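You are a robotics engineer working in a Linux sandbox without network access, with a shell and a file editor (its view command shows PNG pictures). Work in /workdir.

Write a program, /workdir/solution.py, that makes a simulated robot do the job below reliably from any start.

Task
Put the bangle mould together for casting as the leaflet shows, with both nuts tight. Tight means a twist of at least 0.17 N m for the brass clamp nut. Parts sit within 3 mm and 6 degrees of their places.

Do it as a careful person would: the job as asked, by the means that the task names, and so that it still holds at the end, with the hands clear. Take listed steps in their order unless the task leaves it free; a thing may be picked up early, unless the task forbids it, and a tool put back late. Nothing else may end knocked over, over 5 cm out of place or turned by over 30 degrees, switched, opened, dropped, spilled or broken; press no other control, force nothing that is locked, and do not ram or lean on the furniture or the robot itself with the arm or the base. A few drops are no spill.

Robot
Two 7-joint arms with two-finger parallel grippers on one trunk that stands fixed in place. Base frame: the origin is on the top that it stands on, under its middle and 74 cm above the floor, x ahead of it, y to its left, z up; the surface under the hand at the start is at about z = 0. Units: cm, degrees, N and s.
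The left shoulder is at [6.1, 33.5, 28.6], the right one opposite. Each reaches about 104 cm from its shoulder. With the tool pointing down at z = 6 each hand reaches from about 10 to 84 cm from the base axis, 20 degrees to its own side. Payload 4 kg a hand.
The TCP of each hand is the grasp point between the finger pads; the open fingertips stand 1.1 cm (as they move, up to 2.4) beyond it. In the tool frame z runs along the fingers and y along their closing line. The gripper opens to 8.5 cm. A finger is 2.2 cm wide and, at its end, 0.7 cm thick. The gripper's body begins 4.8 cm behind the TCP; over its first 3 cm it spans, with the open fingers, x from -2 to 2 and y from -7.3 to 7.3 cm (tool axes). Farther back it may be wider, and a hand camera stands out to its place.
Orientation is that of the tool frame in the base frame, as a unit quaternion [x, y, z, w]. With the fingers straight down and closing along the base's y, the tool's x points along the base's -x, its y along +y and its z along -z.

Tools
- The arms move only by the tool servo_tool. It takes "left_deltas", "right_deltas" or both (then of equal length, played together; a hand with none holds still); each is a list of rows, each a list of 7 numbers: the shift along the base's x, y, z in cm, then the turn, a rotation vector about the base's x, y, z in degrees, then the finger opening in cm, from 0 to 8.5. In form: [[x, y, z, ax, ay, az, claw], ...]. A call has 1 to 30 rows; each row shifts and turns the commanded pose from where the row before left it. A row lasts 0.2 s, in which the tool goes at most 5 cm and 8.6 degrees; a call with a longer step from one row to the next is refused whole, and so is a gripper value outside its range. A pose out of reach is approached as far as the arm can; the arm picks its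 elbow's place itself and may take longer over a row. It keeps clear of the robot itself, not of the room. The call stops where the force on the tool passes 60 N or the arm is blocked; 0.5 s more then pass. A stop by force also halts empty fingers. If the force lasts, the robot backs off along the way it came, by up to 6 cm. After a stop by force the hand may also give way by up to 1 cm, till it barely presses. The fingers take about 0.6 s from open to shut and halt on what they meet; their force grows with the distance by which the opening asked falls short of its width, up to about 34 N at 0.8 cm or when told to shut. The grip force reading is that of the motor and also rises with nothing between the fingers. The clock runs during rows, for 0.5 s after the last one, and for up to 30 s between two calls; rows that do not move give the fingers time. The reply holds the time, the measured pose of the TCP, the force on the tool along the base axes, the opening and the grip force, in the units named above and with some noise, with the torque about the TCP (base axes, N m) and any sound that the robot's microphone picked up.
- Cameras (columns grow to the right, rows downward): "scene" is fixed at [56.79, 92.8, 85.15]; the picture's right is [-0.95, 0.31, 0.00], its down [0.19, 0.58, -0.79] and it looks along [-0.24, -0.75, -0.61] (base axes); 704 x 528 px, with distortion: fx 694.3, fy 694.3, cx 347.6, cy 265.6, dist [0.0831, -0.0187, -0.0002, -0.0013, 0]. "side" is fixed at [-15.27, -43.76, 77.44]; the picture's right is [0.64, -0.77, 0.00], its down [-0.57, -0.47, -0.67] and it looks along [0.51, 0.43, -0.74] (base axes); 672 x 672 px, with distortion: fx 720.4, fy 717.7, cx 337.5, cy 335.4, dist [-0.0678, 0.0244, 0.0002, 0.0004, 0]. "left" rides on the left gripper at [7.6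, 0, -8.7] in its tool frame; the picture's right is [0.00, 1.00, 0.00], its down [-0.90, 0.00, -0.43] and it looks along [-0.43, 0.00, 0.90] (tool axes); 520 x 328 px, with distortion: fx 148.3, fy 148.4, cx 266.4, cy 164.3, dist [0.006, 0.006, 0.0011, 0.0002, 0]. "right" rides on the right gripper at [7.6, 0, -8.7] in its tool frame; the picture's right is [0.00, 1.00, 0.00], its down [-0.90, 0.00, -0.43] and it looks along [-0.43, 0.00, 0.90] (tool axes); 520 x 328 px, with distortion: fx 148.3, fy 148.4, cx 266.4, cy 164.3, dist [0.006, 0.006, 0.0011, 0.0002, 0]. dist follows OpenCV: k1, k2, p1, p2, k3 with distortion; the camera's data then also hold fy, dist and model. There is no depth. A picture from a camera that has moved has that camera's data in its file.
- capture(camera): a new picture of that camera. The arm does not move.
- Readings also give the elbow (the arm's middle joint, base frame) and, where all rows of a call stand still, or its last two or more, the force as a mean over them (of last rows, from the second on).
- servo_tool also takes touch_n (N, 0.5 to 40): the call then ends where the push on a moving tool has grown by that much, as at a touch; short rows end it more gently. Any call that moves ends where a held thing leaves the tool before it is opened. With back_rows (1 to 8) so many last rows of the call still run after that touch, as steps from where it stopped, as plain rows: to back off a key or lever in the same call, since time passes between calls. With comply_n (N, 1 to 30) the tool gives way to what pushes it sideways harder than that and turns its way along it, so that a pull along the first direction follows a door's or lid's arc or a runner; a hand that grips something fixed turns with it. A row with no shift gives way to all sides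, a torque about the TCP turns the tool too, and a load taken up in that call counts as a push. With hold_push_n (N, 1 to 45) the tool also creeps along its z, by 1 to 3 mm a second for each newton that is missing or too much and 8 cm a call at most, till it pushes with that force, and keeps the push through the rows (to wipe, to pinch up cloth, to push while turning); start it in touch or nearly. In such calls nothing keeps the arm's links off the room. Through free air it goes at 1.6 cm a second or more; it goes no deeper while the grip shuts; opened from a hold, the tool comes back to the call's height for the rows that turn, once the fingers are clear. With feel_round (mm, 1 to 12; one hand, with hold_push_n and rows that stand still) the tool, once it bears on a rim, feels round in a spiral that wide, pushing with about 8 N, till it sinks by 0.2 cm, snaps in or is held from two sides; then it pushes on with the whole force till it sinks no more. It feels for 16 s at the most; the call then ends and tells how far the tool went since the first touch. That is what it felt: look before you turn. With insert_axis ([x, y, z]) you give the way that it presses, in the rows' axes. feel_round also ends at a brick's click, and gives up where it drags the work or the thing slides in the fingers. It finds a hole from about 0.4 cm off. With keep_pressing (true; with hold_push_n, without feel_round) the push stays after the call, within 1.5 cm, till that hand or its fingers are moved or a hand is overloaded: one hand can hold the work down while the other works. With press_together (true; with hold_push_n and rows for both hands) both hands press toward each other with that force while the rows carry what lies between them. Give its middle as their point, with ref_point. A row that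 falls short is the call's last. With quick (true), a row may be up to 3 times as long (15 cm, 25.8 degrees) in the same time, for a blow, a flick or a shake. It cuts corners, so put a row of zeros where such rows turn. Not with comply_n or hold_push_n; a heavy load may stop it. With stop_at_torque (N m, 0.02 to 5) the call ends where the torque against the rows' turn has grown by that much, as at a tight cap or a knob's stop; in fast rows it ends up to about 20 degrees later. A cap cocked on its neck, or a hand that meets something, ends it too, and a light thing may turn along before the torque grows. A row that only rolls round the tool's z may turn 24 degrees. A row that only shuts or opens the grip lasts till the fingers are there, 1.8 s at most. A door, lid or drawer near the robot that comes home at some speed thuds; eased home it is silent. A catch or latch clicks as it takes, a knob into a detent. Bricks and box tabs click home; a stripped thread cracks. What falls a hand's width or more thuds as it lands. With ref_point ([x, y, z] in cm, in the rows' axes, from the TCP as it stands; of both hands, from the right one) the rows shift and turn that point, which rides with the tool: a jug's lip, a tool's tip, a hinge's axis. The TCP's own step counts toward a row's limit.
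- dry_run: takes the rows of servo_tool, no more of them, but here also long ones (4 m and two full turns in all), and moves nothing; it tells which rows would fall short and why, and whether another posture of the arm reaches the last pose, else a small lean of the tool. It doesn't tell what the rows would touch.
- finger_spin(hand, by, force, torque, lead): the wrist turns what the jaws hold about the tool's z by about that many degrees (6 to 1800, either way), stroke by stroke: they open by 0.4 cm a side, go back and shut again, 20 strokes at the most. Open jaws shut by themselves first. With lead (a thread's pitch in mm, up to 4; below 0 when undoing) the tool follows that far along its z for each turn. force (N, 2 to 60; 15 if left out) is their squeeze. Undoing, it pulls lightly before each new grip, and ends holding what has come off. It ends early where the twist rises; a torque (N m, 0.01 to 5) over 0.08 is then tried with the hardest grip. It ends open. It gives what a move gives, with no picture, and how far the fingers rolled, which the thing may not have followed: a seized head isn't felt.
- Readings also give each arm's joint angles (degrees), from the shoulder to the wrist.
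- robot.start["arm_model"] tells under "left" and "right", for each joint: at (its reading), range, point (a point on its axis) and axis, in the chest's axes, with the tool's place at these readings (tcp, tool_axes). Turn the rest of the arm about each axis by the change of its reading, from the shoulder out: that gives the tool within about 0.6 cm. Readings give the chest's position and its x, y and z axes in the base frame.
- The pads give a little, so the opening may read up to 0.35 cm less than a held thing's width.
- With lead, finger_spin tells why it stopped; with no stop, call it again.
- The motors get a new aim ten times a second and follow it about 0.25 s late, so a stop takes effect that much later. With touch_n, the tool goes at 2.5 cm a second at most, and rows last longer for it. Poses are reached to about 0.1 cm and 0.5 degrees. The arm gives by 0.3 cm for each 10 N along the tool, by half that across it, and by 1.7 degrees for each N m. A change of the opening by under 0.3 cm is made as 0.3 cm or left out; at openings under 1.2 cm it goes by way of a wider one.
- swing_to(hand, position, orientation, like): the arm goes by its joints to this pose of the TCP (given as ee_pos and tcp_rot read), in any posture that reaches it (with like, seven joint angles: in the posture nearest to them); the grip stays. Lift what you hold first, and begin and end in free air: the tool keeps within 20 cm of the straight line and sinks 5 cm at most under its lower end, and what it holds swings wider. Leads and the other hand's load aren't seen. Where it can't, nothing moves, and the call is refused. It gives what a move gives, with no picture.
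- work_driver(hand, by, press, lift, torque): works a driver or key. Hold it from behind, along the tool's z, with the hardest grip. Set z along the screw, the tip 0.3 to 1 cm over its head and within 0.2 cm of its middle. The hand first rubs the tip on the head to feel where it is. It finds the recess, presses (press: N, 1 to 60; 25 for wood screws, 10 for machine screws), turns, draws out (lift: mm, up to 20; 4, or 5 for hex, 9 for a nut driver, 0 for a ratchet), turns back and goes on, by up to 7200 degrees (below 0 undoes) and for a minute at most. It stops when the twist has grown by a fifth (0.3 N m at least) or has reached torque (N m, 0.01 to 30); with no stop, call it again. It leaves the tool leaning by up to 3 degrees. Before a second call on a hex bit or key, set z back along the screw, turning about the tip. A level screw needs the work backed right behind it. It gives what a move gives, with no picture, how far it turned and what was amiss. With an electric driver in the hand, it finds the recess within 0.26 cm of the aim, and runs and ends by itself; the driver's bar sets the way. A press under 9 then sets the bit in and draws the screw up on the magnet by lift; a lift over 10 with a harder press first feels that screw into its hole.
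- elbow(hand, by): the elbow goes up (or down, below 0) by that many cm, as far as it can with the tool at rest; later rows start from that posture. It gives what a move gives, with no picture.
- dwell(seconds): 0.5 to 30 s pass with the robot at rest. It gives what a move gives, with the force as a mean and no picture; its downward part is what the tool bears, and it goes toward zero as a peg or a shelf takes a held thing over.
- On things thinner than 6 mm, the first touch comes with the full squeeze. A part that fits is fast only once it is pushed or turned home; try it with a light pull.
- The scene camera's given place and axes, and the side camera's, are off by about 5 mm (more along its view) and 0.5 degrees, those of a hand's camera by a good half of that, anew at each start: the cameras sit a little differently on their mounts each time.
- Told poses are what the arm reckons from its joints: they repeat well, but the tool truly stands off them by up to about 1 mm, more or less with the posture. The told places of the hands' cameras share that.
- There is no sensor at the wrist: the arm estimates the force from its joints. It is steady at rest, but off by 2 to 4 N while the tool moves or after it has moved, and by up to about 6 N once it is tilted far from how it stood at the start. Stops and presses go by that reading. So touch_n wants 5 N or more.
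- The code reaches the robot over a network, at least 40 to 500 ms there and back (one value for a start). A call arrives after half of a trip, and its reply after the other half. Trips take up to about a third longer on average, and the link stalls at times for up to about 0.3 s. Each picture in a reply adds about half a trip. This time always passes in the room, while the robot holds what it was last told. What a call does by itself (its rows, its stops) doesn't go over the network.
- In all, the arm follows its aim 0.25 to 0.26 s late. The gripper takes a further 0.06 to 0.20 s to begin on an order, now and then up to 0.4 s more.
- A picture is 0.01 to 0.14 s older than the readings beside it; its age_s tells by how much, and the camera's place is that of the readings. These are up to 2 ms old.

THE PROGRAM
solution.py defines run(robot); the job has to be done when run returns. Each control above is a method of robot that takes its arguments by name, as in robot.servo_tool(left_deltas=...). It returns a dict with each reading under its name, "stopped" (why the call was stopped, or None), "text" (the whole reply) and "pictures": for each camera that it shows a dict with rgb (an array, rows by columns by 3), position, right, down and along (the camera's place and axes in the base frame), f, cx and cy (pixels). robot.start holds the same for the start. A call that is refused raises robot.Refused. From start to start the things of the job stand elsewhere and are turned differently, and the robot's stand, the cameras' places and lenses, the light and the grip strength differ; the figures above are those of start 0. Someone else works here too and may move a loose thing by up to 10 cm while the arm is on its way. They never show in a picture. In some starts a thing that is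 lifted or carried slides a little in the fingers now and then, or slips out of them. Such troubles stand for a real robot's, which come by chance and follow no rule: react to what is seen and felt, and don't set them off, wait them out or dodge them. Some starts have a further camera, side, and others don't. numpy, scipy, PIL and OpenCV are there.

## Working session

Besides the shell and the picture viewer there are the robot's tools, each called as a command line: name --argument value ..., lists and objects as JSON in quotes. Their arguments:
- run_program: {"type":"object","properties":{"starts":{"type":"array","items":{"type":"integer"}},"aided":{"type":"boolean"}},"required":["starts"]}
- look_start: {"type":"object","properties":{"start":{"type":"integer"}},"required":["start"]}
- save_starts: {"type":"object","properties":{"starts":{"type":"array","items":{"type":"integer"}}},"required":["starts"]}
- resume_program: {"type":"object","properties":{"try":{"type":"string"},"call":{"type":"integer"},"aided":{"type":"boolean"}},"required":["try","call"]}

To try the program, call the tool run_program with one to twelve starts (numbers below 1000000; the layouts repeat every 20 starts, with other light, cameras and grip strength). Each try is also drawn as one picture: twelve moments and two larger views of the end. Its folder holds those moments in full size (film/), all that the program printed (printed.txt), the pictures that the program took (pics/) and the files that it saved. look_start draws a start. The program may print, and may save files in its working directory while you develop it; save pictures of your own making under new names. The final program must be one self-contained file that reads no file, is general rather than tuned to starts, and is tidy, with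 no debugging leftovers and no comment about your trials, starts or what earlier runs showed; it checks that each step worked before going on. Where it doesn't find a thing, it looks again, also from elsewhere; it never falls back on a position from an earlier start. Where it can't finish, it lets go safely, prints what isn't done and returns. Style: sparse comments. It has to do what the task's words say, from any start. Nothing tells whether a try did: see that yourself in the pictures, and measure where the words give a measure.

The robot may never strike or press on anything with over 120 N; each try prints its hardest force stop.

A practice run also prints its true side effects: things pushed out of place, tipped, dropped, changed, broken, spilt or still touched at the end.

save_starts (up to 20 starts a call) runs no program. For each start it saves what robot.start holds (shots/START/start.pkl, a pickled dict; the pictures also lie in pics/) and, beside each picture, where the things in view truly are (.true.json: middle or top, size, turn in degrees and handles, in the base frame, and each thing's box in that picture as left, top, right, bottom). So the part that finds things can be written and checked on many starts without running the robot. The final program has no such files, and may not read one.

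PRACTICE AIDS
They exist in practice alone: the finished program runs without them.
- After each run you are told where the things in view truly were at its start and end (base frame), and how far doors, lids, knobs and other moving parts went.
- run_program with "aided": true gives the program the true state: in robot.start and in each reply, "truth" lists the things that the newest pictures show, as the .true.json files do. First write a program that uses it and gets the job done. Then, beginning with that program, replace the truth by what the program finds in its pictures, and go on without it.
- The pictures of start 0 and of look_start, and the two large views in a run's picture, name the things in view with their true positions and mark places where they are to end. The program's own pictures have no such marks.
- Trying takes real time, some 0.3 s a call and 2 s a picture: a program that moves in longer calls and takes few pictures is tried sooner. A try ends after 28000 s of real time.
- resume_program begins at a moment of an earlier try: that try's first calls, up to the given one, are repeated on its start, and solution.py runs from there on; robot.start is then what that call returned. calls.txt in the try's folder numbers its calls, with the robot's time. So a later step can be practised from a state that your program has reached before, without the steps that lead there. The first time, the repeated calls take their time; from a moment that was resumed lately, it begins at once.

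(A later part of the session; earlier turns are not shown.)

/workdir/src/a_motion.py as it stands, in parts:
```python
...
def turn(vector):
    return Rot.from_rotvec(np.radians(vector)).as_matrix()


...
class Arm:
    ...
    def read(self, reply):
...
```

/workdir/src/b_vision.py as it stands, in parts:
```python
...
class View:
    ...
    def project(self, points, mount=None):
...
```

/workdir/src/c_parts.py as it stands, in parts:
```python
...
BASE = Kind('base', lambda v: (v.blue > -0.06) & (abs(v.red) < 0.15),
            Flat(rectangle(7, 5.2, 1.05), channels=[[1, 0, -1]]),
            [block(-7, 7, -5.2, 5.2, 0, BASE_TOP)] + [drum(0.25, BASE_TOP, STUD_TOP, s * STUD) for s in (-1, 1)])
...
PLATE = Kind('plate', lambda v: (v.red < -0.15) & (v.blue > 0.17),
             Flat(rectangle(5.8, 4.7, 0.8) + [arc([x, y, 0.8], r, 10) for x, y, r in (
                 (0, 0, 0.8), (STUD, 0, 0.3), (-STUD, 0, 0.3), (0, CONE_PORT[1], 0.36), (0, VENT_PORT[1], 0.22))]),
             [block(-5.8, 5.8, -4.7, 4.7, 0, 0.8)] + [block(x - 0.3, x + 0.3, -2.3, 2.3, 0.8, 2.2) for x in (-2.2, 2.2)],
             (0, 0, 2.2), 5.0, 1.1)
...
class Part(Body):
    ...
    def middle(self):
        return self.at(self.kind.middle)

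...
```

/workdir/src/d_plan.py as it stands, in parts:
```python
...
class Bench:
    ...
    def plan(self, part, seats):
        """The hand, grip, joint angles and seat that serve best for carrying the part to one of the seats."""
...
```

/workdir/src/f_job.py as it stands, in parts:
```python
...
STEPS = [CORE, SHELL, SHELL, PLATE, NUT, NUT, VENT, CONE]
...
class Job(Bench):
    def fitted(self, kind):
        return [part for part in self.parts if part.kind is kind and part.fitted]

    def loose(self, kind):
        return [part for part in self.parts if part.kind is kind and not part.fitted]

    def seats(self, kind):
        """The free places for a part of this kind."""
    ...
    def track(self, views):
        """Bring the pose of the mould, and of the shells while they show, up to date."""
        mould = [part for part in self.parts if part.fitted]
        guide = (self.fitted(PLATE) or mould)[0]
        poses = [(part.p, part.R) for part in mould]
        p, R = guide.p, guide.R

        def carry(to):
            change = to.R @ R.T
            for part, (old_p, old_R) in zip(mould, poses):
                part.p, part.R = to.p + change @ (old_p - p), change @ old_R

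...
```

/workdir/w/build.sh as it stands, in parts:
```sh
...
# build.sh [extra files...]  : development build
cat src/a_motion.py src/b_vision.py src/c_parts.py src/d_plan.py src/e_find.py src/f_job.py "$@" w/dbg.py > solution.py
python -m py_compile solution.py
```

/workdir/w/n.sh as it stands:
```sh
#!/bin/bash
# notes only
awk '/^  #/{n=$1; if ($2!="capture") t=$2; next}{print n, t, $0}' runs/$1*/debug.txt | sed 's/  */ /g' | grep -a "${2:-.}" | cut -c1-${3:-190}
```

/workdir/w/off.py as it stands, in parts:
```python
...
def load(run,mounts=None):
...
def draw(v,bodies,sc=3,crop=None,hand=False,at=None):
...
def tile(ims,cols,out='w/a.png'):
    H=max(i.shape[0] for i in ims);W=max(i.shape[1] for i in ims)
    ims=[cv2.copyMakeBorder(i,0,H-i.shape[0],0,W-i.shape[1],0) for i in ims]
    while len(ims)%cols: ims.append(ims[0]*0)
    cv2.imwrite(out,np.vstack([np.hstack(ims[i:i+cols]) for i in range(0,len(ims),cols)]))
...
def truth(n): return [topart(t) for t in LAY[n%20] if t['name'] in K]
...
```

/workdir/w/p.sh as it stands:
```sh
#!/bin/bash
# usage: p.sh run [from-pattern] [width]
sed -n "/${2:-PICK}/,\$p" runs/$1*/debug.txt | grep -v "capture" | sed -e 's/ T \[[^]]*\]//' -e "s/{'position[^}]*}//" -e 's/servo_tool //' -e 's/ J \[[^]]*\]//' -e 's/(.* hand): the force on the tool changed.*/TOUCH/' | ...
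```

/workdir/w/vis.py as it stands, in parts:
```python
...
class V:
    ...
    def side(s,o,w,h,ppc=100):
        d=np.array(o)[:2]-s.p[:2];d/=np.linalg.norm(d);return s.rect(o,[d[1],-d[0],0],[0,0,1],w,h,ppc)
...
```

```bash
cd /workdir; w/n.sh 017_start41 . 170 | sed -n '16,90p' | grep -v "in hand\|ports"
```

```text
#46 130.5 locate plate [ 34.71 -25.03 1.29] t0 y89.9 r0.88 m0.85 c0.95; [ 35.15 -22.1 4.75] t2 y90.3 r0.38 m0.46 c0.69;
#46 130.5 locate nut [ 25.04 -37.66 1.5 ] t0 y-0.0 r0.70 m0.77 c0.65; [ 23.22 -28.18 1.98] t0 y0.0 r0.67 m0.77 c0.60; [ 25.35 -36.17 2.55] t0 y0.0 r0.48 m0.61 c0.56;
#46 130.5 locate vent tube [ 31.4 -33.51 2.49] t0 y0.0 r0.84 m0.84 c0.82; [ 31.5 -32.3 3.51] t0 y0.0 r0.62 m0.65 c0.74;
#46 130.5 locate pouring cone [ 25.71 -18.14 2.81] t0 y-0.0 r0.78 m0.75 c0.88; [ 25.76 -17.92 2.96] t2 y0.0 r0.66 m0.69 c0.85;
#46 130.5 PICK core left [ 22.85 22.01 5.88 150. 10. ] [ 32.12 24.79 0. 140.74 -0.89 24.47 -1.28]
#53 164.0 locate core [22.85 18.99 2.48] t0 y0.0 r0.91 m0.91 c0.82; [22.76 21.98 2.36] t0 y-0.0 r0.23 m0.31 c0.37;
#53 164.0 TROUBLE the core keeps moving
#53 164.0 PICK core left [ 22.91 18.93 5.94 135. 5. ] [ 39.98 23.47 0. 141.91 1.3 19.61 3.77]
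#59 174.9 locate core [22.86 18.99 2.54] t0 y0.0 r0.89 m0.89 c0.80; [22.86 18.99 2.54] t0 y0.0 r0.89 m0.89 c0.80;
#74 200.0 track base [ 0.02 -0.01 0. ] -0.01 m0.78 s0.85
#74 200.0 PLACE core [ 26.09 -2.98 6.67 120. 4.92] [ 60.57 36.21 0. 106.59 -0.08 42.12 -0.52]
#79 210.2 lowered 0 0.01
#87 221.8 track core [-0.02 0.02 0. ] 0.15 m0.85 s1.00
#87 221.8 locate core [26.02 -2.87 3.17] t0 y0.0 r0.88 m0.87 c0.83; [26.03 -2.87 3.17] t0 y17.0 r0.88 m0.87 c0.83;
#87 221.8 PICK half shell left [ 32.17 16.95 3.62 170.03 0. ] [ 31.23 30.98 0. 132.28 0. 16.75 -21.27]
#93 232.9 locate half shell [31.96 15.54 1.47] t0 y79.9 r0.95 m0.92 c0.94; [31.96 15.54 1.47] t0 y79.9 r0.95 m0.92 c0.94;
#108 258.4 track core [-0.01 -0.01 0. ] 0.06 m0.79 s0.73
#108 258.4 PLACE half shell [ 30.52 -1.49 5.78 106.97 0.12] [ 54.41 35.88 0. 109.79 0.07 34.45 18.56]
#113 268.7 lowered 0 1.09
#117 274.9 lowered 1 0.0
#125 286.4 track half shell [-0.03 -0.01 0. ] -0.16 m0.86 s1.00
#125 286.4 locate half shell [29.12 -1.93 2.17] t0 y16.8 r0.89 m0.87 c0.91; [29.12 -1.93 2.17] t0 y16.8 r0.89 m0.87 c0.91;
#125 286.4 PICK half shell left [ 34.62 25.93 3.65 335.67 0. ] [ 32.36 31.67 25. 135.2 -40.23 20.08 -127.92]
#132 306.5 locate half shell [34.07 24.62 1.48] t0 y65.4 r0.94 m0.91 c0.94; [34.07 24.62 1.48] t0 y65.4 r0.94 m0.91 c0.94;
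#147 337.8 track half shell [0.01 0. 0. ] 0.23 m0.84 s0.62
#147 337.8 PLACE half shell [ 21.5 -4.28 5.85 106.84 -0.06] [ 67.2 34.14 0. 113.72 -0.01 32.07 5.97]
#152 348.0 lowered 0 1.03
#157 355.7 lowered 1 0.0
#165 367.2 track half shell [0.26 0.19 0. ] -0.48 m0.36 s0.97
#165 367.2 track half shell [ 0.28 0.2 -0. ] -0.47 m0.37 s0.97
#165 367.2 track half shell [-0.6 -0.01 -0. ] 1.17 m0.34 s0.96
#165 367.2 track half shell [ 0.91 0.93 -0. ] 274.59 m0.27 s0.90
#165 367.2 track half shell [ 0.79 -0.51 -0. ] 79.26 m0.18 s1.00
#165 367.2 TROUBLE the mould is not to be seen
#165 367.2 PICK plate right [ 34.71 -25.02 3.7 179.95 0. ] [ 15.27 30.36 0. 133.86 0.01 15.78 -15.32]
#172 382.0 locate plate [ 34.73 -24.98 1.23] t0 y-90.1 r0.93 m0.90 c0.95; [ 34.73 -25. 1.23] t0 y89.9 r0.85 m0.82 c0.95;
#187 409.7 track half shell [ 0.02 -0.07 0. ] -1.69 m0.35 s0.59
#187 409.7 track half shell [-0.06 0.2 -0. ] -1.44 m0.38 s0.60
#187 409.7 track half shell [ 1.34 -0.76 -0. ] 267.77 m0.28 s0.76
#187 409.7 track half shell [-0.69 -1.09 -0. ] 269.87 m0.26 s0.78
#187 409.7 track half shell [ 0.01 -0.07 -0. ] -1.58 m0.35 s0.59
#187 409.7 TROUBLE the mould is not to be seen
#193 425.7 PICK plate right [ 34.99 -24.92 3.69 180. 0. ] [ 15.32 30.51 0. 133.34 0.01 16.15 -15.32]
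#200 435.6 locate plate [ 34.88 -24.91 1.26] t1 y-90.0 r0.94 m0.90 c0.96; [ 34.86 -24.93 1.28] t0 y90.0 r0.86 m0.83 c0.96;
```

```bash
cd /workdir; w/p.sh 017_start41 "#147" 170 | head -32; cat > w/t19.py <<'E'
exec(open('w/off.py').read())
arms,V,log=load('017_start41')
ims=[]
for k in (147,149,154,161,163,165):
    if k in V:
        v=V[k]; ims.append(draw(v,[],3,480,at=[24,-3.5,3.5]) if False else cv2.getRectSubPix(cv2.resize(v.rgb[...,::-1].astype(np.uint8),None,fx=3,fy=3,interpolation=cv2.INTER_CUBIC),(520,480),tuple(float(x) for x in v.project(np.array([25,-3.2,3.]))*3)))
print([k for k in V if 140<k<170])
tile(ims,3)
E
python w/t19.py
```

```text
   in hand [-0.   -0.    0.03] 0.3 0.86  1
   track half shell [0.01 0.   0.  ] 0.23 m0.84 s0.62
PLACE half shell [ 21.5   -4.28   5.85 106.84  -0.06] [ 67.2   34.14   0.   113.72  -0.01  32.07   5.97]
  #148 340.3 l  [21.61, -4.25, 9.14] F [1.1, -0.1, 0.1] w 2.15 28.9 head pan, tilt: [-7.7, 62.1]
   in hand [-0.   -0.    0.02] 0.2 0.89  1
  #150 342.4 l  [21.61, -4.26, 9.15] F [1.1, -0.1, 0.2] w 2.15 28.6 head pan, tilt: [-7.7, 62.1]
  #151 346.2 l {'touch_n': 7} [21.53, -4.3, 6.92] F [0.1, -1.3, 1.3] w 2.15 28.7 head pan, tilt: [-7.7, 62.1] stopped in row 15 TOUCH
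  #152 348.0 l {'touch_n': 10} [21.54, -4.31, 6.88] F [0.5, -1.4, 0.4] w 2.15 28.7 head pan, tilt: [-7.7, 62.1] stopped in row 4 TOUCH
   lowered 0 1.03
  #153 349.4 l  [21.49, -4.28, 7.29] F [0.6, -1.3, -0.3] w 2.15 28.5 head pan, tilt: [-7.7, 62.1]
   in hand [-0.   -0.    0.02] 0.3 0.86  1
  #155 351.4 l  [21.49, -4.27, 7.26] F [0.6, -1.1, -0.2] w 2.15 29.0 head pan, tilt: [-7.7, 62.1]
  #156 353.9 l {'touch_n': 7} [21.52, -4.31, 6.44] F [1.4, -0.7, 0.0] w 2.15 28.8 head pan, tilt: [-7.7, 62.1] stopped in row 8 TOUCH
  #157 355.7 l {'touch_n': 10} [21.49, -4.33, 6.1] F [0.0, 0.1, 7.8] w 2.15 29.2 head pan, tilt: [-7.7, 62.1]
   lowered 1 0.0
  #158 357.8 l  [21.49, -4.33, 6.07] F [0.6, -0.8, 1.1] w 2.99 0.1 head pan, tilt: [-7.7, 62.1]
  #159 360.0 l  [21.55, -4.37, 10.35] F [0.5, -1.2, -1.5] w 2.99 0.0 head pan, tilt: [-7.7, 62.1]
  #160 361.8 swing_to l  [25.06, 4.11, 10.89] F [-0.3, -1.1, 1.6] w 2.99 0.2 head pan, tilt: [-7.7, 62.1]
  #162 364.6 l  [30.15, -1.66, 10.83] F [0.3, -0.1, 1.3] w 8.53 0.1 head pan, tilt: [-7.7, 62.1]
  #164 367.2 l  [21.47, -4.22, 10.88] F [1.5, -0.5, 0.3] w 8.53 0.0 head pan, tilt: [-7.7, 62.1]
   track half shell [0.26 0.19 0.  ] -0.48 m0.36 s0.97
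   track half shell [ 0.28  0.2  -0.  ] -0.47 m0.37 s0.97
   track half shell [-0.6  -0.01 -0.  ] 1.17 m0.34 s0.96
   track half shell [ 0.91  0.93 -0.  ] 274.59 m0.27 s0.90
   track half shell [ 0.79 -0.51 -0.  ] 79.26 m0.18 s1.00
TROUBLE the mould is not to be seen
PICK plate right [ 34.71 -25.02   3.7  179.95   0.  ] [ 15.27  30.36   0.   133.86   0.01  15.78 -15.32]
  #166 373.2 swing_to l  [28.03, 34.0, 25.03] F [1.8, -0.2, 2.1] w 8.53 0.1 head pan, tilt: [-7.7, 62.1]
  #167 376.1 swing_to r  [27.8, -19.19, 10.4] F [0.5, -1.1, -0.3] w 8.53 0.0 head pan, tilt: [-7.7, 62.1]
  #169 379.4 r  [34.64, -34.02, 10.43] F [-0.3, 0.3, 1.5] w 8.53 0.0 head pan, tilt: [-7.7, 62.1]
  #171 382.0 r  [34.66, -24.96, 10.46] F [0.5, -2.1, 0.9] w 8.53 0.1 head pan, tilt: [-7.7, 62.1]
   locate plate [ 34.73 -24.98   1.23] t0 y-90.1 r0.93 m0.90 c0.95; [ 34.73 -25.     1.23] t0 y89.9 r0.85 m0.82 c0.95;
[143, 145, 147, 149, 154, 161, 163, 165, 168]
```

View /workdir/w/a.png

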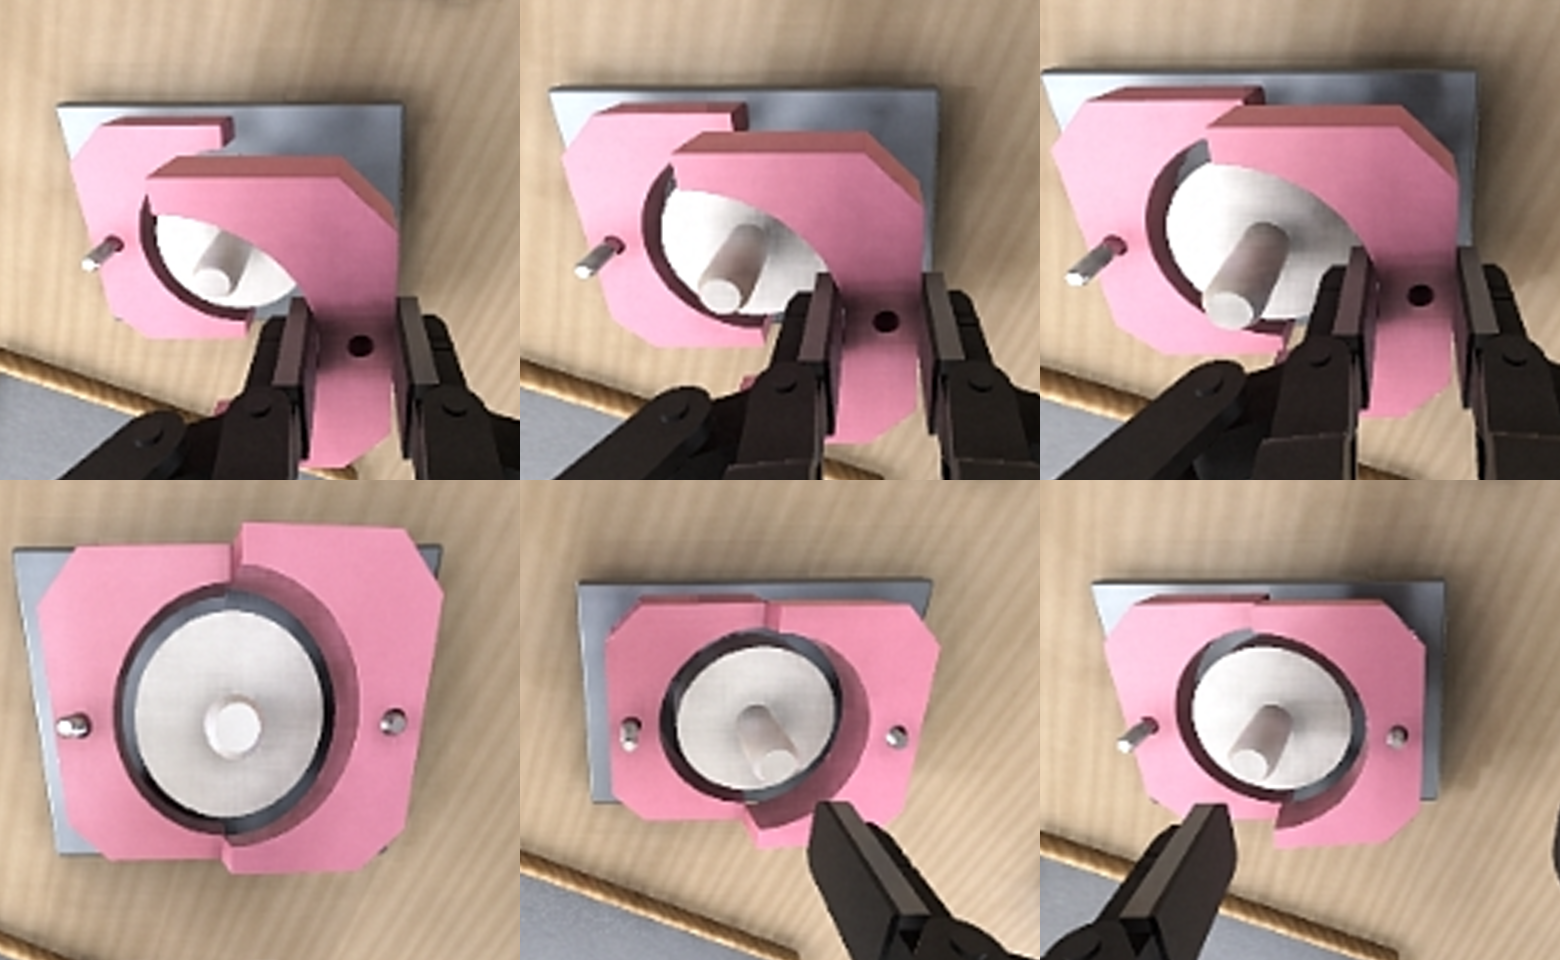

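```bash
cd /workdir; w/n.sh 017_start45 . 150 | sed -n '20,60p' | grep -v "in hand\|ports" | head -24; w/p.sh 017_start45 "PLACE half" 130 | grep -v "in hand\|track\|locate" | sed 's/head pan.*\]//' | head -16;  w/p.sh 017_start45 "PLACE half" 130 | grep -v "in hand\|track\|locate" | sed 's/head pan.*\]//' | awk '/PLACE half/{n++} n==2' | head -30; w/p.sh 017_start41 "PLACE half" 130 | grep -v "in hand\|track\|locate" | sed 's/head pan.*\]//' | head -12
```

```text
#47 116.8 locate pouring cone [ 25.28 -29.7 2.33] t0 y0.0 r0.61 m0.62 c0.78; [ 25.28 -29.7 2.33] t0 y0.0 r0.61 m0.62 c0.78;
#47 116.8 PICK core left [ 18.95 28.18 5.89 165. 25. ] [ 17.54 30.39 0. 139.38 -1.86 35.21 -0.79]
#54 158.8 locate core [18.41 28.28 2.47] t0 y0.0 r0.82 m0.87 c0.54; [18.41 28.28 2.47] t0 y0.0 r0.82 m0.87 c0.54;
#70 180.0 track base [-0.01 0.07 0. ] -0.03 m0.70 s0.72
#70 180.0 PLACE core [ 25.12 6.87 6.82 120. 24.91] [ 55.43 40.43 0. 104.46 2.23 59.97 3.03]
#75 188.2 lowered 0 -0.0
#83 197.3 track core [-0.01 -0.02 0. ] 0.19 m0.68 s1.00
#83 197.3 locate core [24.84 7.38 3.13] t0 y57.8 r0.73 m0.76 c0.65; [24.84 7.38 3.13] t0 y-0.0 r0.73 m0.76 c0.65;
#83 197.3 PICK half shell left [ 29.1 33.88 3.69 186.18 5. ] [ -2.86 28.76 0. 141.05 -1.1 15.18 -2.25]
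#88 205.5 locate half shell [28.88 35.24 1.44] t0 y-83.9 r1.00 m0.97 c0.94; [28.88 35.24 1.44] t0 y-83.9 r1.00 m0.97 c0.94;
#104 227.2 track core [ 0.01 -0.05 0. ] 0.02 m0.90 s0.76
#104 227.2 PLACE half shell [ 22.41 3.35 5.9 147.85 5.05] [ 58.77 31.13 0. 121.29 -4.24 32.16 -22.94]
#108 234.8 lowered 0 0.0
#116 244.4 track half shell [-0.17 0.08 0. ] 2.15 m0.81 s0.98
#116 244.4 locate half shell [23.03 4.57 2.11] t0 y-119.9 r0.90 m0.88 c0.91; [23.03 4.57 2.11] t0 y-119.9 r0.90 m0.88 c0.91;
#116 244.4 PICK half shell left [ 29.83 27.14 3.7 186.28 5. ] [ 11.61 29.26 0. 138.77 -5.31 16.79 -12.75]
#122 253.0 locate half shell [29.9 25.64 1.46] t0 y96.2 r0.96 m0.93 c0.93; [29.9 25.64 1.46] t0 y96.2 r0.96 m0.93 c0.93;
#138 275.1 track half shell [-0. -0.02 0. ] 0.22 m0.86 s0.86
#138 275.1 PLACE half shell [ 27.1 11.43 5.88 150.07 5.05] [ 44.14 28.66 0. 127.66 -2.58 28.6 -11.89]
#143 281.7 lowered 0 2.5
#148 287.2 lowered 1 2.49
#152 292.4 lowered 2 2.47
PLACE half shell [ 22.41   3.35   5.9  147.85   5.05] [ 58.77  31.13   0.   121.29  -4.24  32.16 -22.94]
  #105 229.2 l  [22.44, 3.29, 9.13] F [-1.5, 0.6, 0.2] w 2.18 18.8
  #107 230.6 l  [22.45, 3.28, 9.16] F [-1.5, 0.5, 0.2] w 2.18 19.0
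  #108 234.8 l {'touch_n': 7} [22.41, 3.25, 5.97] F [0.6, -1.0, 0.0] w 2.18 19.2
   lowered 0 0.0
  #109 236.3 l  [22.4, 3.25, 5.97] F [0.5, -1.0, 0.6] w 3.04 0.0
  #110 238.2 l  [22.38, 3.29, 10.46] F [-1.5, -0.6, -1.8] w 3.04 0.0
  #111 239.8 swing_to l  [19.68, 11.94, 10.91] F [-1.0, -1.0, -1.8] w 3.04 0.1
  #113 242.4 l  [17.62, -4.28, 10.87] F [-0.8, 0.7, -2.0] w 8.5 0.1
  #115 244.4 l  [22.44, 3.38, 10.9] F [-1.6, -0.7, 0.0] w 8.5 0.0
PICK half shell left [ 29.83  27.14   3.7  186.28   5.  ] [ 11.61  29.26   0.   138.77  -5.31  16.79 -12.75]
  #117 248.9 swing_to l  [23.61, 20.67, 10.5] F [-1.0, -1.4, -1.9] w 8.5 0.0
  #119 250.9 l  [30.83, 18.19, 10.5] F [-2.1, 0.0, -0.6] w 8.5 0.1
  #121 253.0 l  [29.77, 27.13, 10.49] F [-2.1, -0.8, -1.3] w 8.5 0.0
  #123 255.6 l  [29.81, 27.12, 10.51] F [-1.2, -0.2, -0.4] w 4.25 0.1
  #124 256.7 l  [29.81, 27.12, 10.51] F [-1.1, -0.2, -0.4] w 4.25 0.0
PLACE half shell [ 27.1   11.43   5.88 150.07   5.05] [ 44.14  28.66   0.   127.66  -2.58  28.6  -11.89]
  #139 276.9 l  [27.02, 11.49, 9.18] F [-1.1, -0.7, -3.0] w 2.18 18.8
  #141 278.3 l  [27.03, 11.47, 9.19] F [-1.1, -0.6, -3.1] w 2.18 19.4
  #142 280.3 l {'touch_n': 7} [27.02, 11.46, 8.39] F [-1.9, -0.7, 0.6] w 2.18 19.2 stopped in row 7 TOUCH
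  #143 281.7 l {'touch_n': 10} [27.04, 11.44, 8.38] F [-1.0, -1.0, 0.6] w 2.18 19.0 stopped in row 4 TOUCH
   lowered 0 2.5
  #144 282.9 l  [27.09, 11.45, 8.75] F [-1.1, -1.6, -1.6] w 2.18 19.5
  #146 284.2 l  [26.97, 11.5, 8.72] F [-0.7, -1.5, -0.5] w 2.18 19.6
  #147 285.9 l {'touch_n': 7} [27.0, 11.49, 8.37] F [-1.6, -1.1, 0.9] w 2.18 19.3 stopped in row 4 TOUCH
  #148 287.2 l {'touch_n': 10} [27.02, 11.47, 8.37] F [-0.8, -1.2, 1.4] w 2.18 19.0 stopped in row 3 TOUCH
   lowered 1 2.49
  #149 288.3 l  [26.97, 11.52, 8.67] F [-1.2, -0.7, -1.1] w 2.18 19.1
  #150 289.4 l  [27.04, 11.41, 8.74] F [-1.0, -0.3, -0.7] w 2.18 19.5
  #151 291.0 l {'touch_n': 7} [27.05, 11.4, 8.36] F [-0.9, -1.3, 0.7] w 2.18 18.6 stopped in row 5 TOUCH
  #152 292.4 l {'touch_n': 10} [27.08, 11.37, 8.35] F [-1.3, -1.6, 0.3] w 2.18 19.3 stopped in row 4 TOUCH
   lowered 2 2.47
  #153 293.5 l  [27.07, 11.37, 8.76] F [0.3, -2.3, -0.1] w 2.18 18.8
  #154 294.6 l  [27.09, 11.56, 8.73] F [-1.0, -1.4, -0.7] w 2.18 19.0
  #155 296.2 l {'touch_n': 7} [27.1, 11.57, 8.36] F [-0.3, -0.3, 1.2] w 2.18 19.5 stopped in row 5 TOUCH
  #156 297.6 l {'touch_n': 10} [27.13, 11.55, 8.35] F [-0.1, 0.0, 1.4] w 2.18 18.9 stopped in row 4 TOUCH
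   lowered 3 2.47
  #157 298.7 l  [27.13, 11.54, 8.74] F [-0.6, 0.7, -0.2] w 2.18 18.8
  #158 299.8 l  [26.86, 11.47, 8.71] F [0.1, 0.1, -0.5] w 2.18 18.8
  #159 301.4 l {'touch_n': 7} [26.84, 11.48, 8.35] F [-1.3, 0.9, 0.8] w 2.18 19.3 stopped in row 4 TOUCH
  #160 302.8 l {'touch_n': 10} [26.87, 11.46, 8.35] F [-1.0, 0.7, 0.6] w 2.18 19.3 stopped in row 3 TOUCH
   lowered 4 2.47
  #161 303.8 l  [26.89, 11.46, 8.74] F [-0.6, 0.3, -0.2] w 2.18 18.7
  #162 304.9 l  [27.12, 11.38, 8.72] F [-1.3, 0.7, -0.6] w 2.18 18.9
  #163 306.5 l {'touch_n': 7} [27.15, 11.37, 8.33] F [-1.8, 0.6, 0.8] w 2.18 19.4 stopped in row 5 TOUCH
  #164 307.9 l {'touch_n': 10} [27.18, 11.34, 8.33] F [-0.8, 0.4, 0.2] w 2.18 19.3 stopped in row 4 TOUCH
PLACE half shell [ 30.52  -1.49   5.78 106.97   0.12] [ 54.41  35.88   0.   109.79   0.07  34.45  18.56]
  #109 261.0 l  [30.51, -1.48, 9.09] F [0.8, -1.5, 2.3] w 2.15 29.2 
  #111 263.1 l  [30.51, -1.48, 9.1] F [0.8, -1.5, 2.3] w 2.15 29.3 
  #112 266.9 l {'touch_n': 7} [30.5, -1.44, 6.88] F [-0.8, -1.1, 3.8] w 2.15 29.6  stopped in row 14 T
  #113 268.7 l {'touch_n': 10} [30.5, -1.44, 6.87] F [-0.8, -1.0, 3.7] w 2.15 28.5  stopped in row 4 T
   lowered 0 1.09
  #114 270.1 l  [30.51, -1.41, 7.24] F [-1.0, -1.3, 2.0] w 2.15 29.4 
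  #116 272.2 l  [30.51, -1.44, 7.2] F [-0.9, -0.5, 1.6] w 2.15 29.0 
  #117 274.9 l {'touch_n': 7} [30.53, -1.5, 5.8] F [-0.3, 0.3, 1.1] w 2.15 29.0 
   lowered 1 0.0
  #118 276.7 l  [30.53, -1.48, 5.78] F [-0.2, 0.3, 1.6] w 2.99 0.0 
  #119 278.9 l  [30.47, -1.47, 10.31] F [1.0, 0.6, 1.9] w 2.99 0.1 
```

```bash
cd /workdir; w/n.sh 017_start45 "lowered\|TROUBLE\|PLACE half" 120 | head -60 | awk '{printf "%s | ", $0}'; echo; cat > w/t19.py <<'E'
exec(open('w/off.py').read())
arms,V,log=load('017_start45')
def crop(v,at,sc=3,w=520,h=440): 
    im=cv2.getRectSubPix(cv2.resize(v.rgb[...,::-1].astype(np.uint8),None,fx=sc,fy=sc,interpolation=cv2.INTER_CUBIC),(w,h),tuple(float(x) for x in v.project(np.array(at,float))*sc));cv2.putText(im,v.name,(3,14),0,.5,(0,0,255),1);return im
ks=[k for k in V if 100<k<260];print(ks)
tile([crop(V[k],[25,7.5,3]) for k in [106,112,116,134,138,145]],3)
E
python w/t19.py
```

```text
#75 188.2 lowered 0 -0.0 | #104 227.2 PLACE half shell [ 22.41 3.35 5.9 147.85 5.05] [ 58.77 31.13 0. 121.29 -4.24 32.16 -22.94] | #108 234.8 lowered 0 0.0 | #138 275.1 PLACE half shell [ 27.1 11.43 5.88 150.07 5.05] [ 44.14 28.66 0. 127.66 -2.58 28.6 -11.89] | #143 281.7 lowered 0 2.5 | #148 287.2 lowered 1 2.49 | #152 292.4 lowered 2 2.47 | #156 297.6 lowered 3 2.47 | #160 302.8 lowered 4 2.47 | #164 307.9 lowered 5 2.45 | #169 313.4 lowered 6 2.48 | #174 318.9 lowered 7 2.47 | #178 324.1 lowered 8 2.47 | #182 329.2 lowered 9 2.46 | #186 334.4 lowered 10 2.45 | #190 339.6 lowered 11 2.47 | #195 345.1 lowered 12 2.5 | #200 350.6 lowered 13 2.5 | #204 355.8 lowered 14 2.46 | #208 360.9 lowered 15 2.47 | #212 366.2 lowered 16 2.47 | #216 371.4 lowered 17 2.47 | #225 380.7 PLACE half shell [ 27.16 11.38 5.8 150.29 7.68] [ 43.53 30.03 0. 125.15 -3.42 32.33 -10.81] | #230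 387.4 lowered 0 2.48 | #235 392.9 lowered 1 2.45 | #239 398.1 lowered 2 2.46 | #243 403.4 lowered 3 2.45 | #247 408.4 lowered 4 2.45 | #251 413.6 lowered 5 2.45 | #256 419.1 lowered 6 2.45 | #261 424.6 lowered 7 2.44 | #265 429.7 lowered 8 2.45 | #269 434.9 lowered 9 2.43 | #273 440.2 lowered 10 2.41 | #277 445.4 lowered 11 2.42 | #282 450.8 lowered 12 2.49 | #287 456.6 lowered 13 2.48 | #291 461.7 lowered 14 2.48 | #295 466.9 lowered 15 2.48 | #299 472.1 lowered 16 2.45 | #303 477.1 lowered 17 2.47 | #312 486.4 PLACE half shell [ 27.18 11.36 5.73 150.35 9.01] [ 43.24 30.79 0. 123.92 -3.76 34.1 -10.32] | #317 493.1 lowered 0 2.45 | #322 498.6 lowered 1 2.47 | #326 503.9 lowered 2 2.47 | #330 508.9 lowered 3 2.45 | #334 513.9 lowered 4 2.44 | #338 519.0 lowered 5 2.45 | #343 524.5 lowered 6 2.45 | #348 530.0 lowered 7 2.44 | #352 535.2 lowered 8 2.44 | #356 540.5 lowered 9 2.41 | #360 545.6 lowered 10 2.42 | #364 550.5 lowered 11 2.42 | #369 556.0 lowered 12 2.42 | #374 562.8 lowered 13 1.01 | #378 568.1 lowered 14 1.05 | #382 573.1 lowered 15 1.01 | #386 578.5 lowered 16 1.01 | #390 583.8 lowered 17 1.03 | 
[102, 104, 106, 112, 114, 116, 118, 120, 122, 128, 130, 134, 136, 138, 140, 145, 166, 171, 192, 197, 221, 223, 225, 227, 232, 253, 258]
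```

View /workdir/w/a.png

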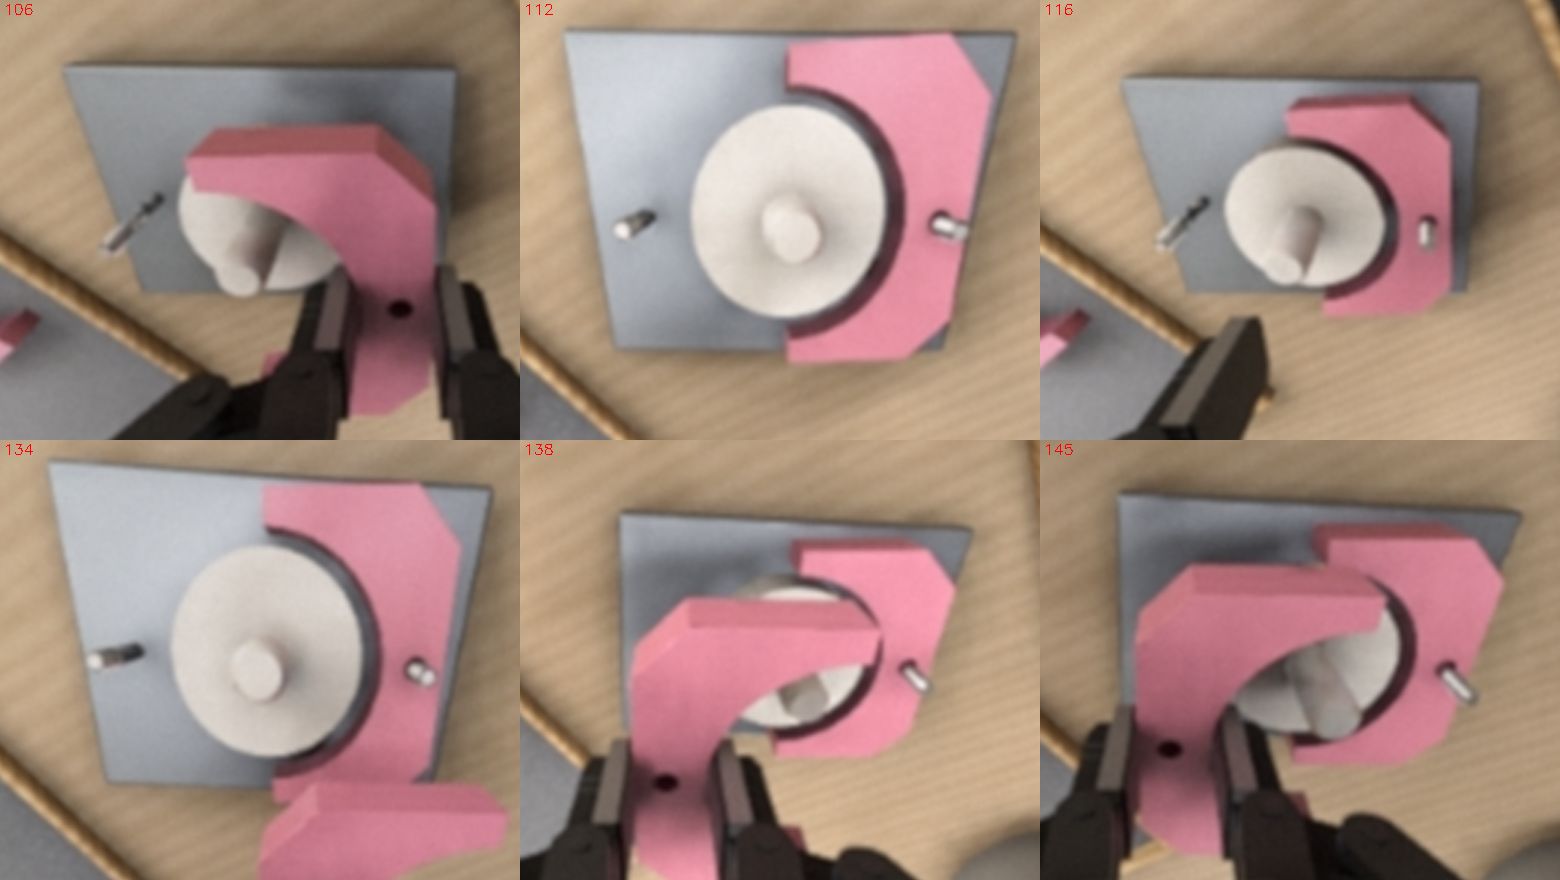

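```bash
cd /workdir; python - <<'E'
p='src/f_job.py';s=open(p).read()
s=s.replace("guide = (self.fitted(PLATE) or mould)[0]","guide = (self.fitted(PLATE) or self.fitted(BASE))[0]")
open(p,'w').write(s)
E
w/n.sh 017_start42 . 170 | tail -6
cat > w/t20.py <<'E'
exec(open('w/off.py').read())
log=pickle.load(open('runs/017_start42/log.pkl','rb'));rob=types.SimpleNamespace(start=log[0][2])
print(rob.start['arm_model']['left']['range'])
def note(*a): pass
for n in map(int,sys.argv[1:]) if len(sys.argv)>1 else range(20):
    job=Job(rob);job.parts=truth(n)
    for p in job.parts:
        if p.kind is BASE: p.p[2]=0
    job.front=max([38]+[p.middle[0]+6 for p in job.parts]);job.sides=max([46]+[abs(p.middle[1])+6 for p in job.parts])
    out=[]
    for kind in STEPS:
        part=job.loose(kind)[0];t=time.time()
        try:
            arm,grip,joints,seat=job.plan(part,job.seats(kind))
            out.append(f'{kind.name[:4]} {arm.side[0]}{grip[4]:.0f}')
        except Trouble as e:
            out.append(f'{kind.name[:4]} FAIL{part.middle}');seat=job.seats(kind)[0]
        part.p,part.R,part.fitted=seat.p,turn([0,0,seat.yaw]),True
    print(n,' | '.join(out))
E
python w/t20.py
```

```text
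#83 206.2 TROUBLE no hand can take the half shell where it is
#83 206.2 TROUBLE no hand can take the half shell where it is
#83 206.2 TROUBLE no hand can take the half shell where it is
#83 206.2 TROUBLE no hand can take the half shell where it is
#83 206.2 TROUBLE no hand can take the half shell where it is
#83 206.2 TROUBLE no hand can take the half shell where it is
[[-175.0, 175.0], [-126.0, 126.0], [-175.0, 175.0], [2.0, 145.0], [-175.0, 175.0], [-117.0, 117.0], [-175.0, 175.0]]
0 core l15 | half l0 | half l0 | plat r0 | nut r5 | nut r0 | vent r15 | pour r0
1 core l10 | half l0 | half l0 | plat r0 | nut r15 | nut r15 | vent r0 | pour r0
2 core l25 | half l25 | half l5 | plat r0 | nut r20 | nut r-5 | vent r15 | pour r5
3 core l0 | half l0 | half l0 | plat r0 | nut r0 | nut r10 | vent r-35 | pour r0
4 core l5 | half l0 | half l0 | plat r0 | nut r0 | nut r5 | vent r20 | pour r-40
5 core l25 | half l5 | half l5 | plat r0 | nut r0 | nut r0 | vent r0 | pour r10
6 core l5 | half l0 | half l0 | plat r0 | nut r0 | nut r0 | vent r5 | pour r0
7 core l0 | half l0 | half l0 | plat r0 | nut r0 | nut r0 | vent r0 | pour r0
8 core l0 | half l0 | half l0 | plat r0 | nut r10 | nut r10 | vent r0 | pour r0
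9 core l25 | half l5 | half FAIL[28.426 29.374  1.5  ] | plat r0 | nut r20 | nut r10 | vent r0 | pour r0
10 core l20 | half l5 | half l0 | plat r0 | nut r10 | nut r20 | vent r25 | pour r0
11 core l25 | half l5 | half l5 | plat r0 | nut r15 | nut r0 | vent r-45 | pour r30
12 core l25 | half l5 | half l0 | plat r0 | nut r0 | nut r10 | vent r5 | pour r30
13 core l0 | half l0 | half l0 | plat r0 | nut r20 | nut r30 | vent r0 | pour r10
14 core l10 | half l0 | half l0 | plat r0 | nut r10 | nut r5 | vent r0 | pour FAIL[ 42.052 -32.51    1.15 ]
15 core l15 | half l0 | half l0 | plat r5 | nut r20 | nut r25 | vent r0 | pour r10
16 core l0 | half l0 | half l0 | plat r0 | nut r20 | nut r0 | vent r15 | pour r0
17 core l15 | half l0 | half l0 | plat r0 | nut r15 | nut r0 | vent r0 | pour r10
18 core l20 | half l5 | half l0 | plat r0 | nut r25 | nut r15 | vent r10 | pour r5
19 core l25 | half l15 | half l5 | plat r0 | nut r15 | nut r5 | vent r10 | pour r10
```

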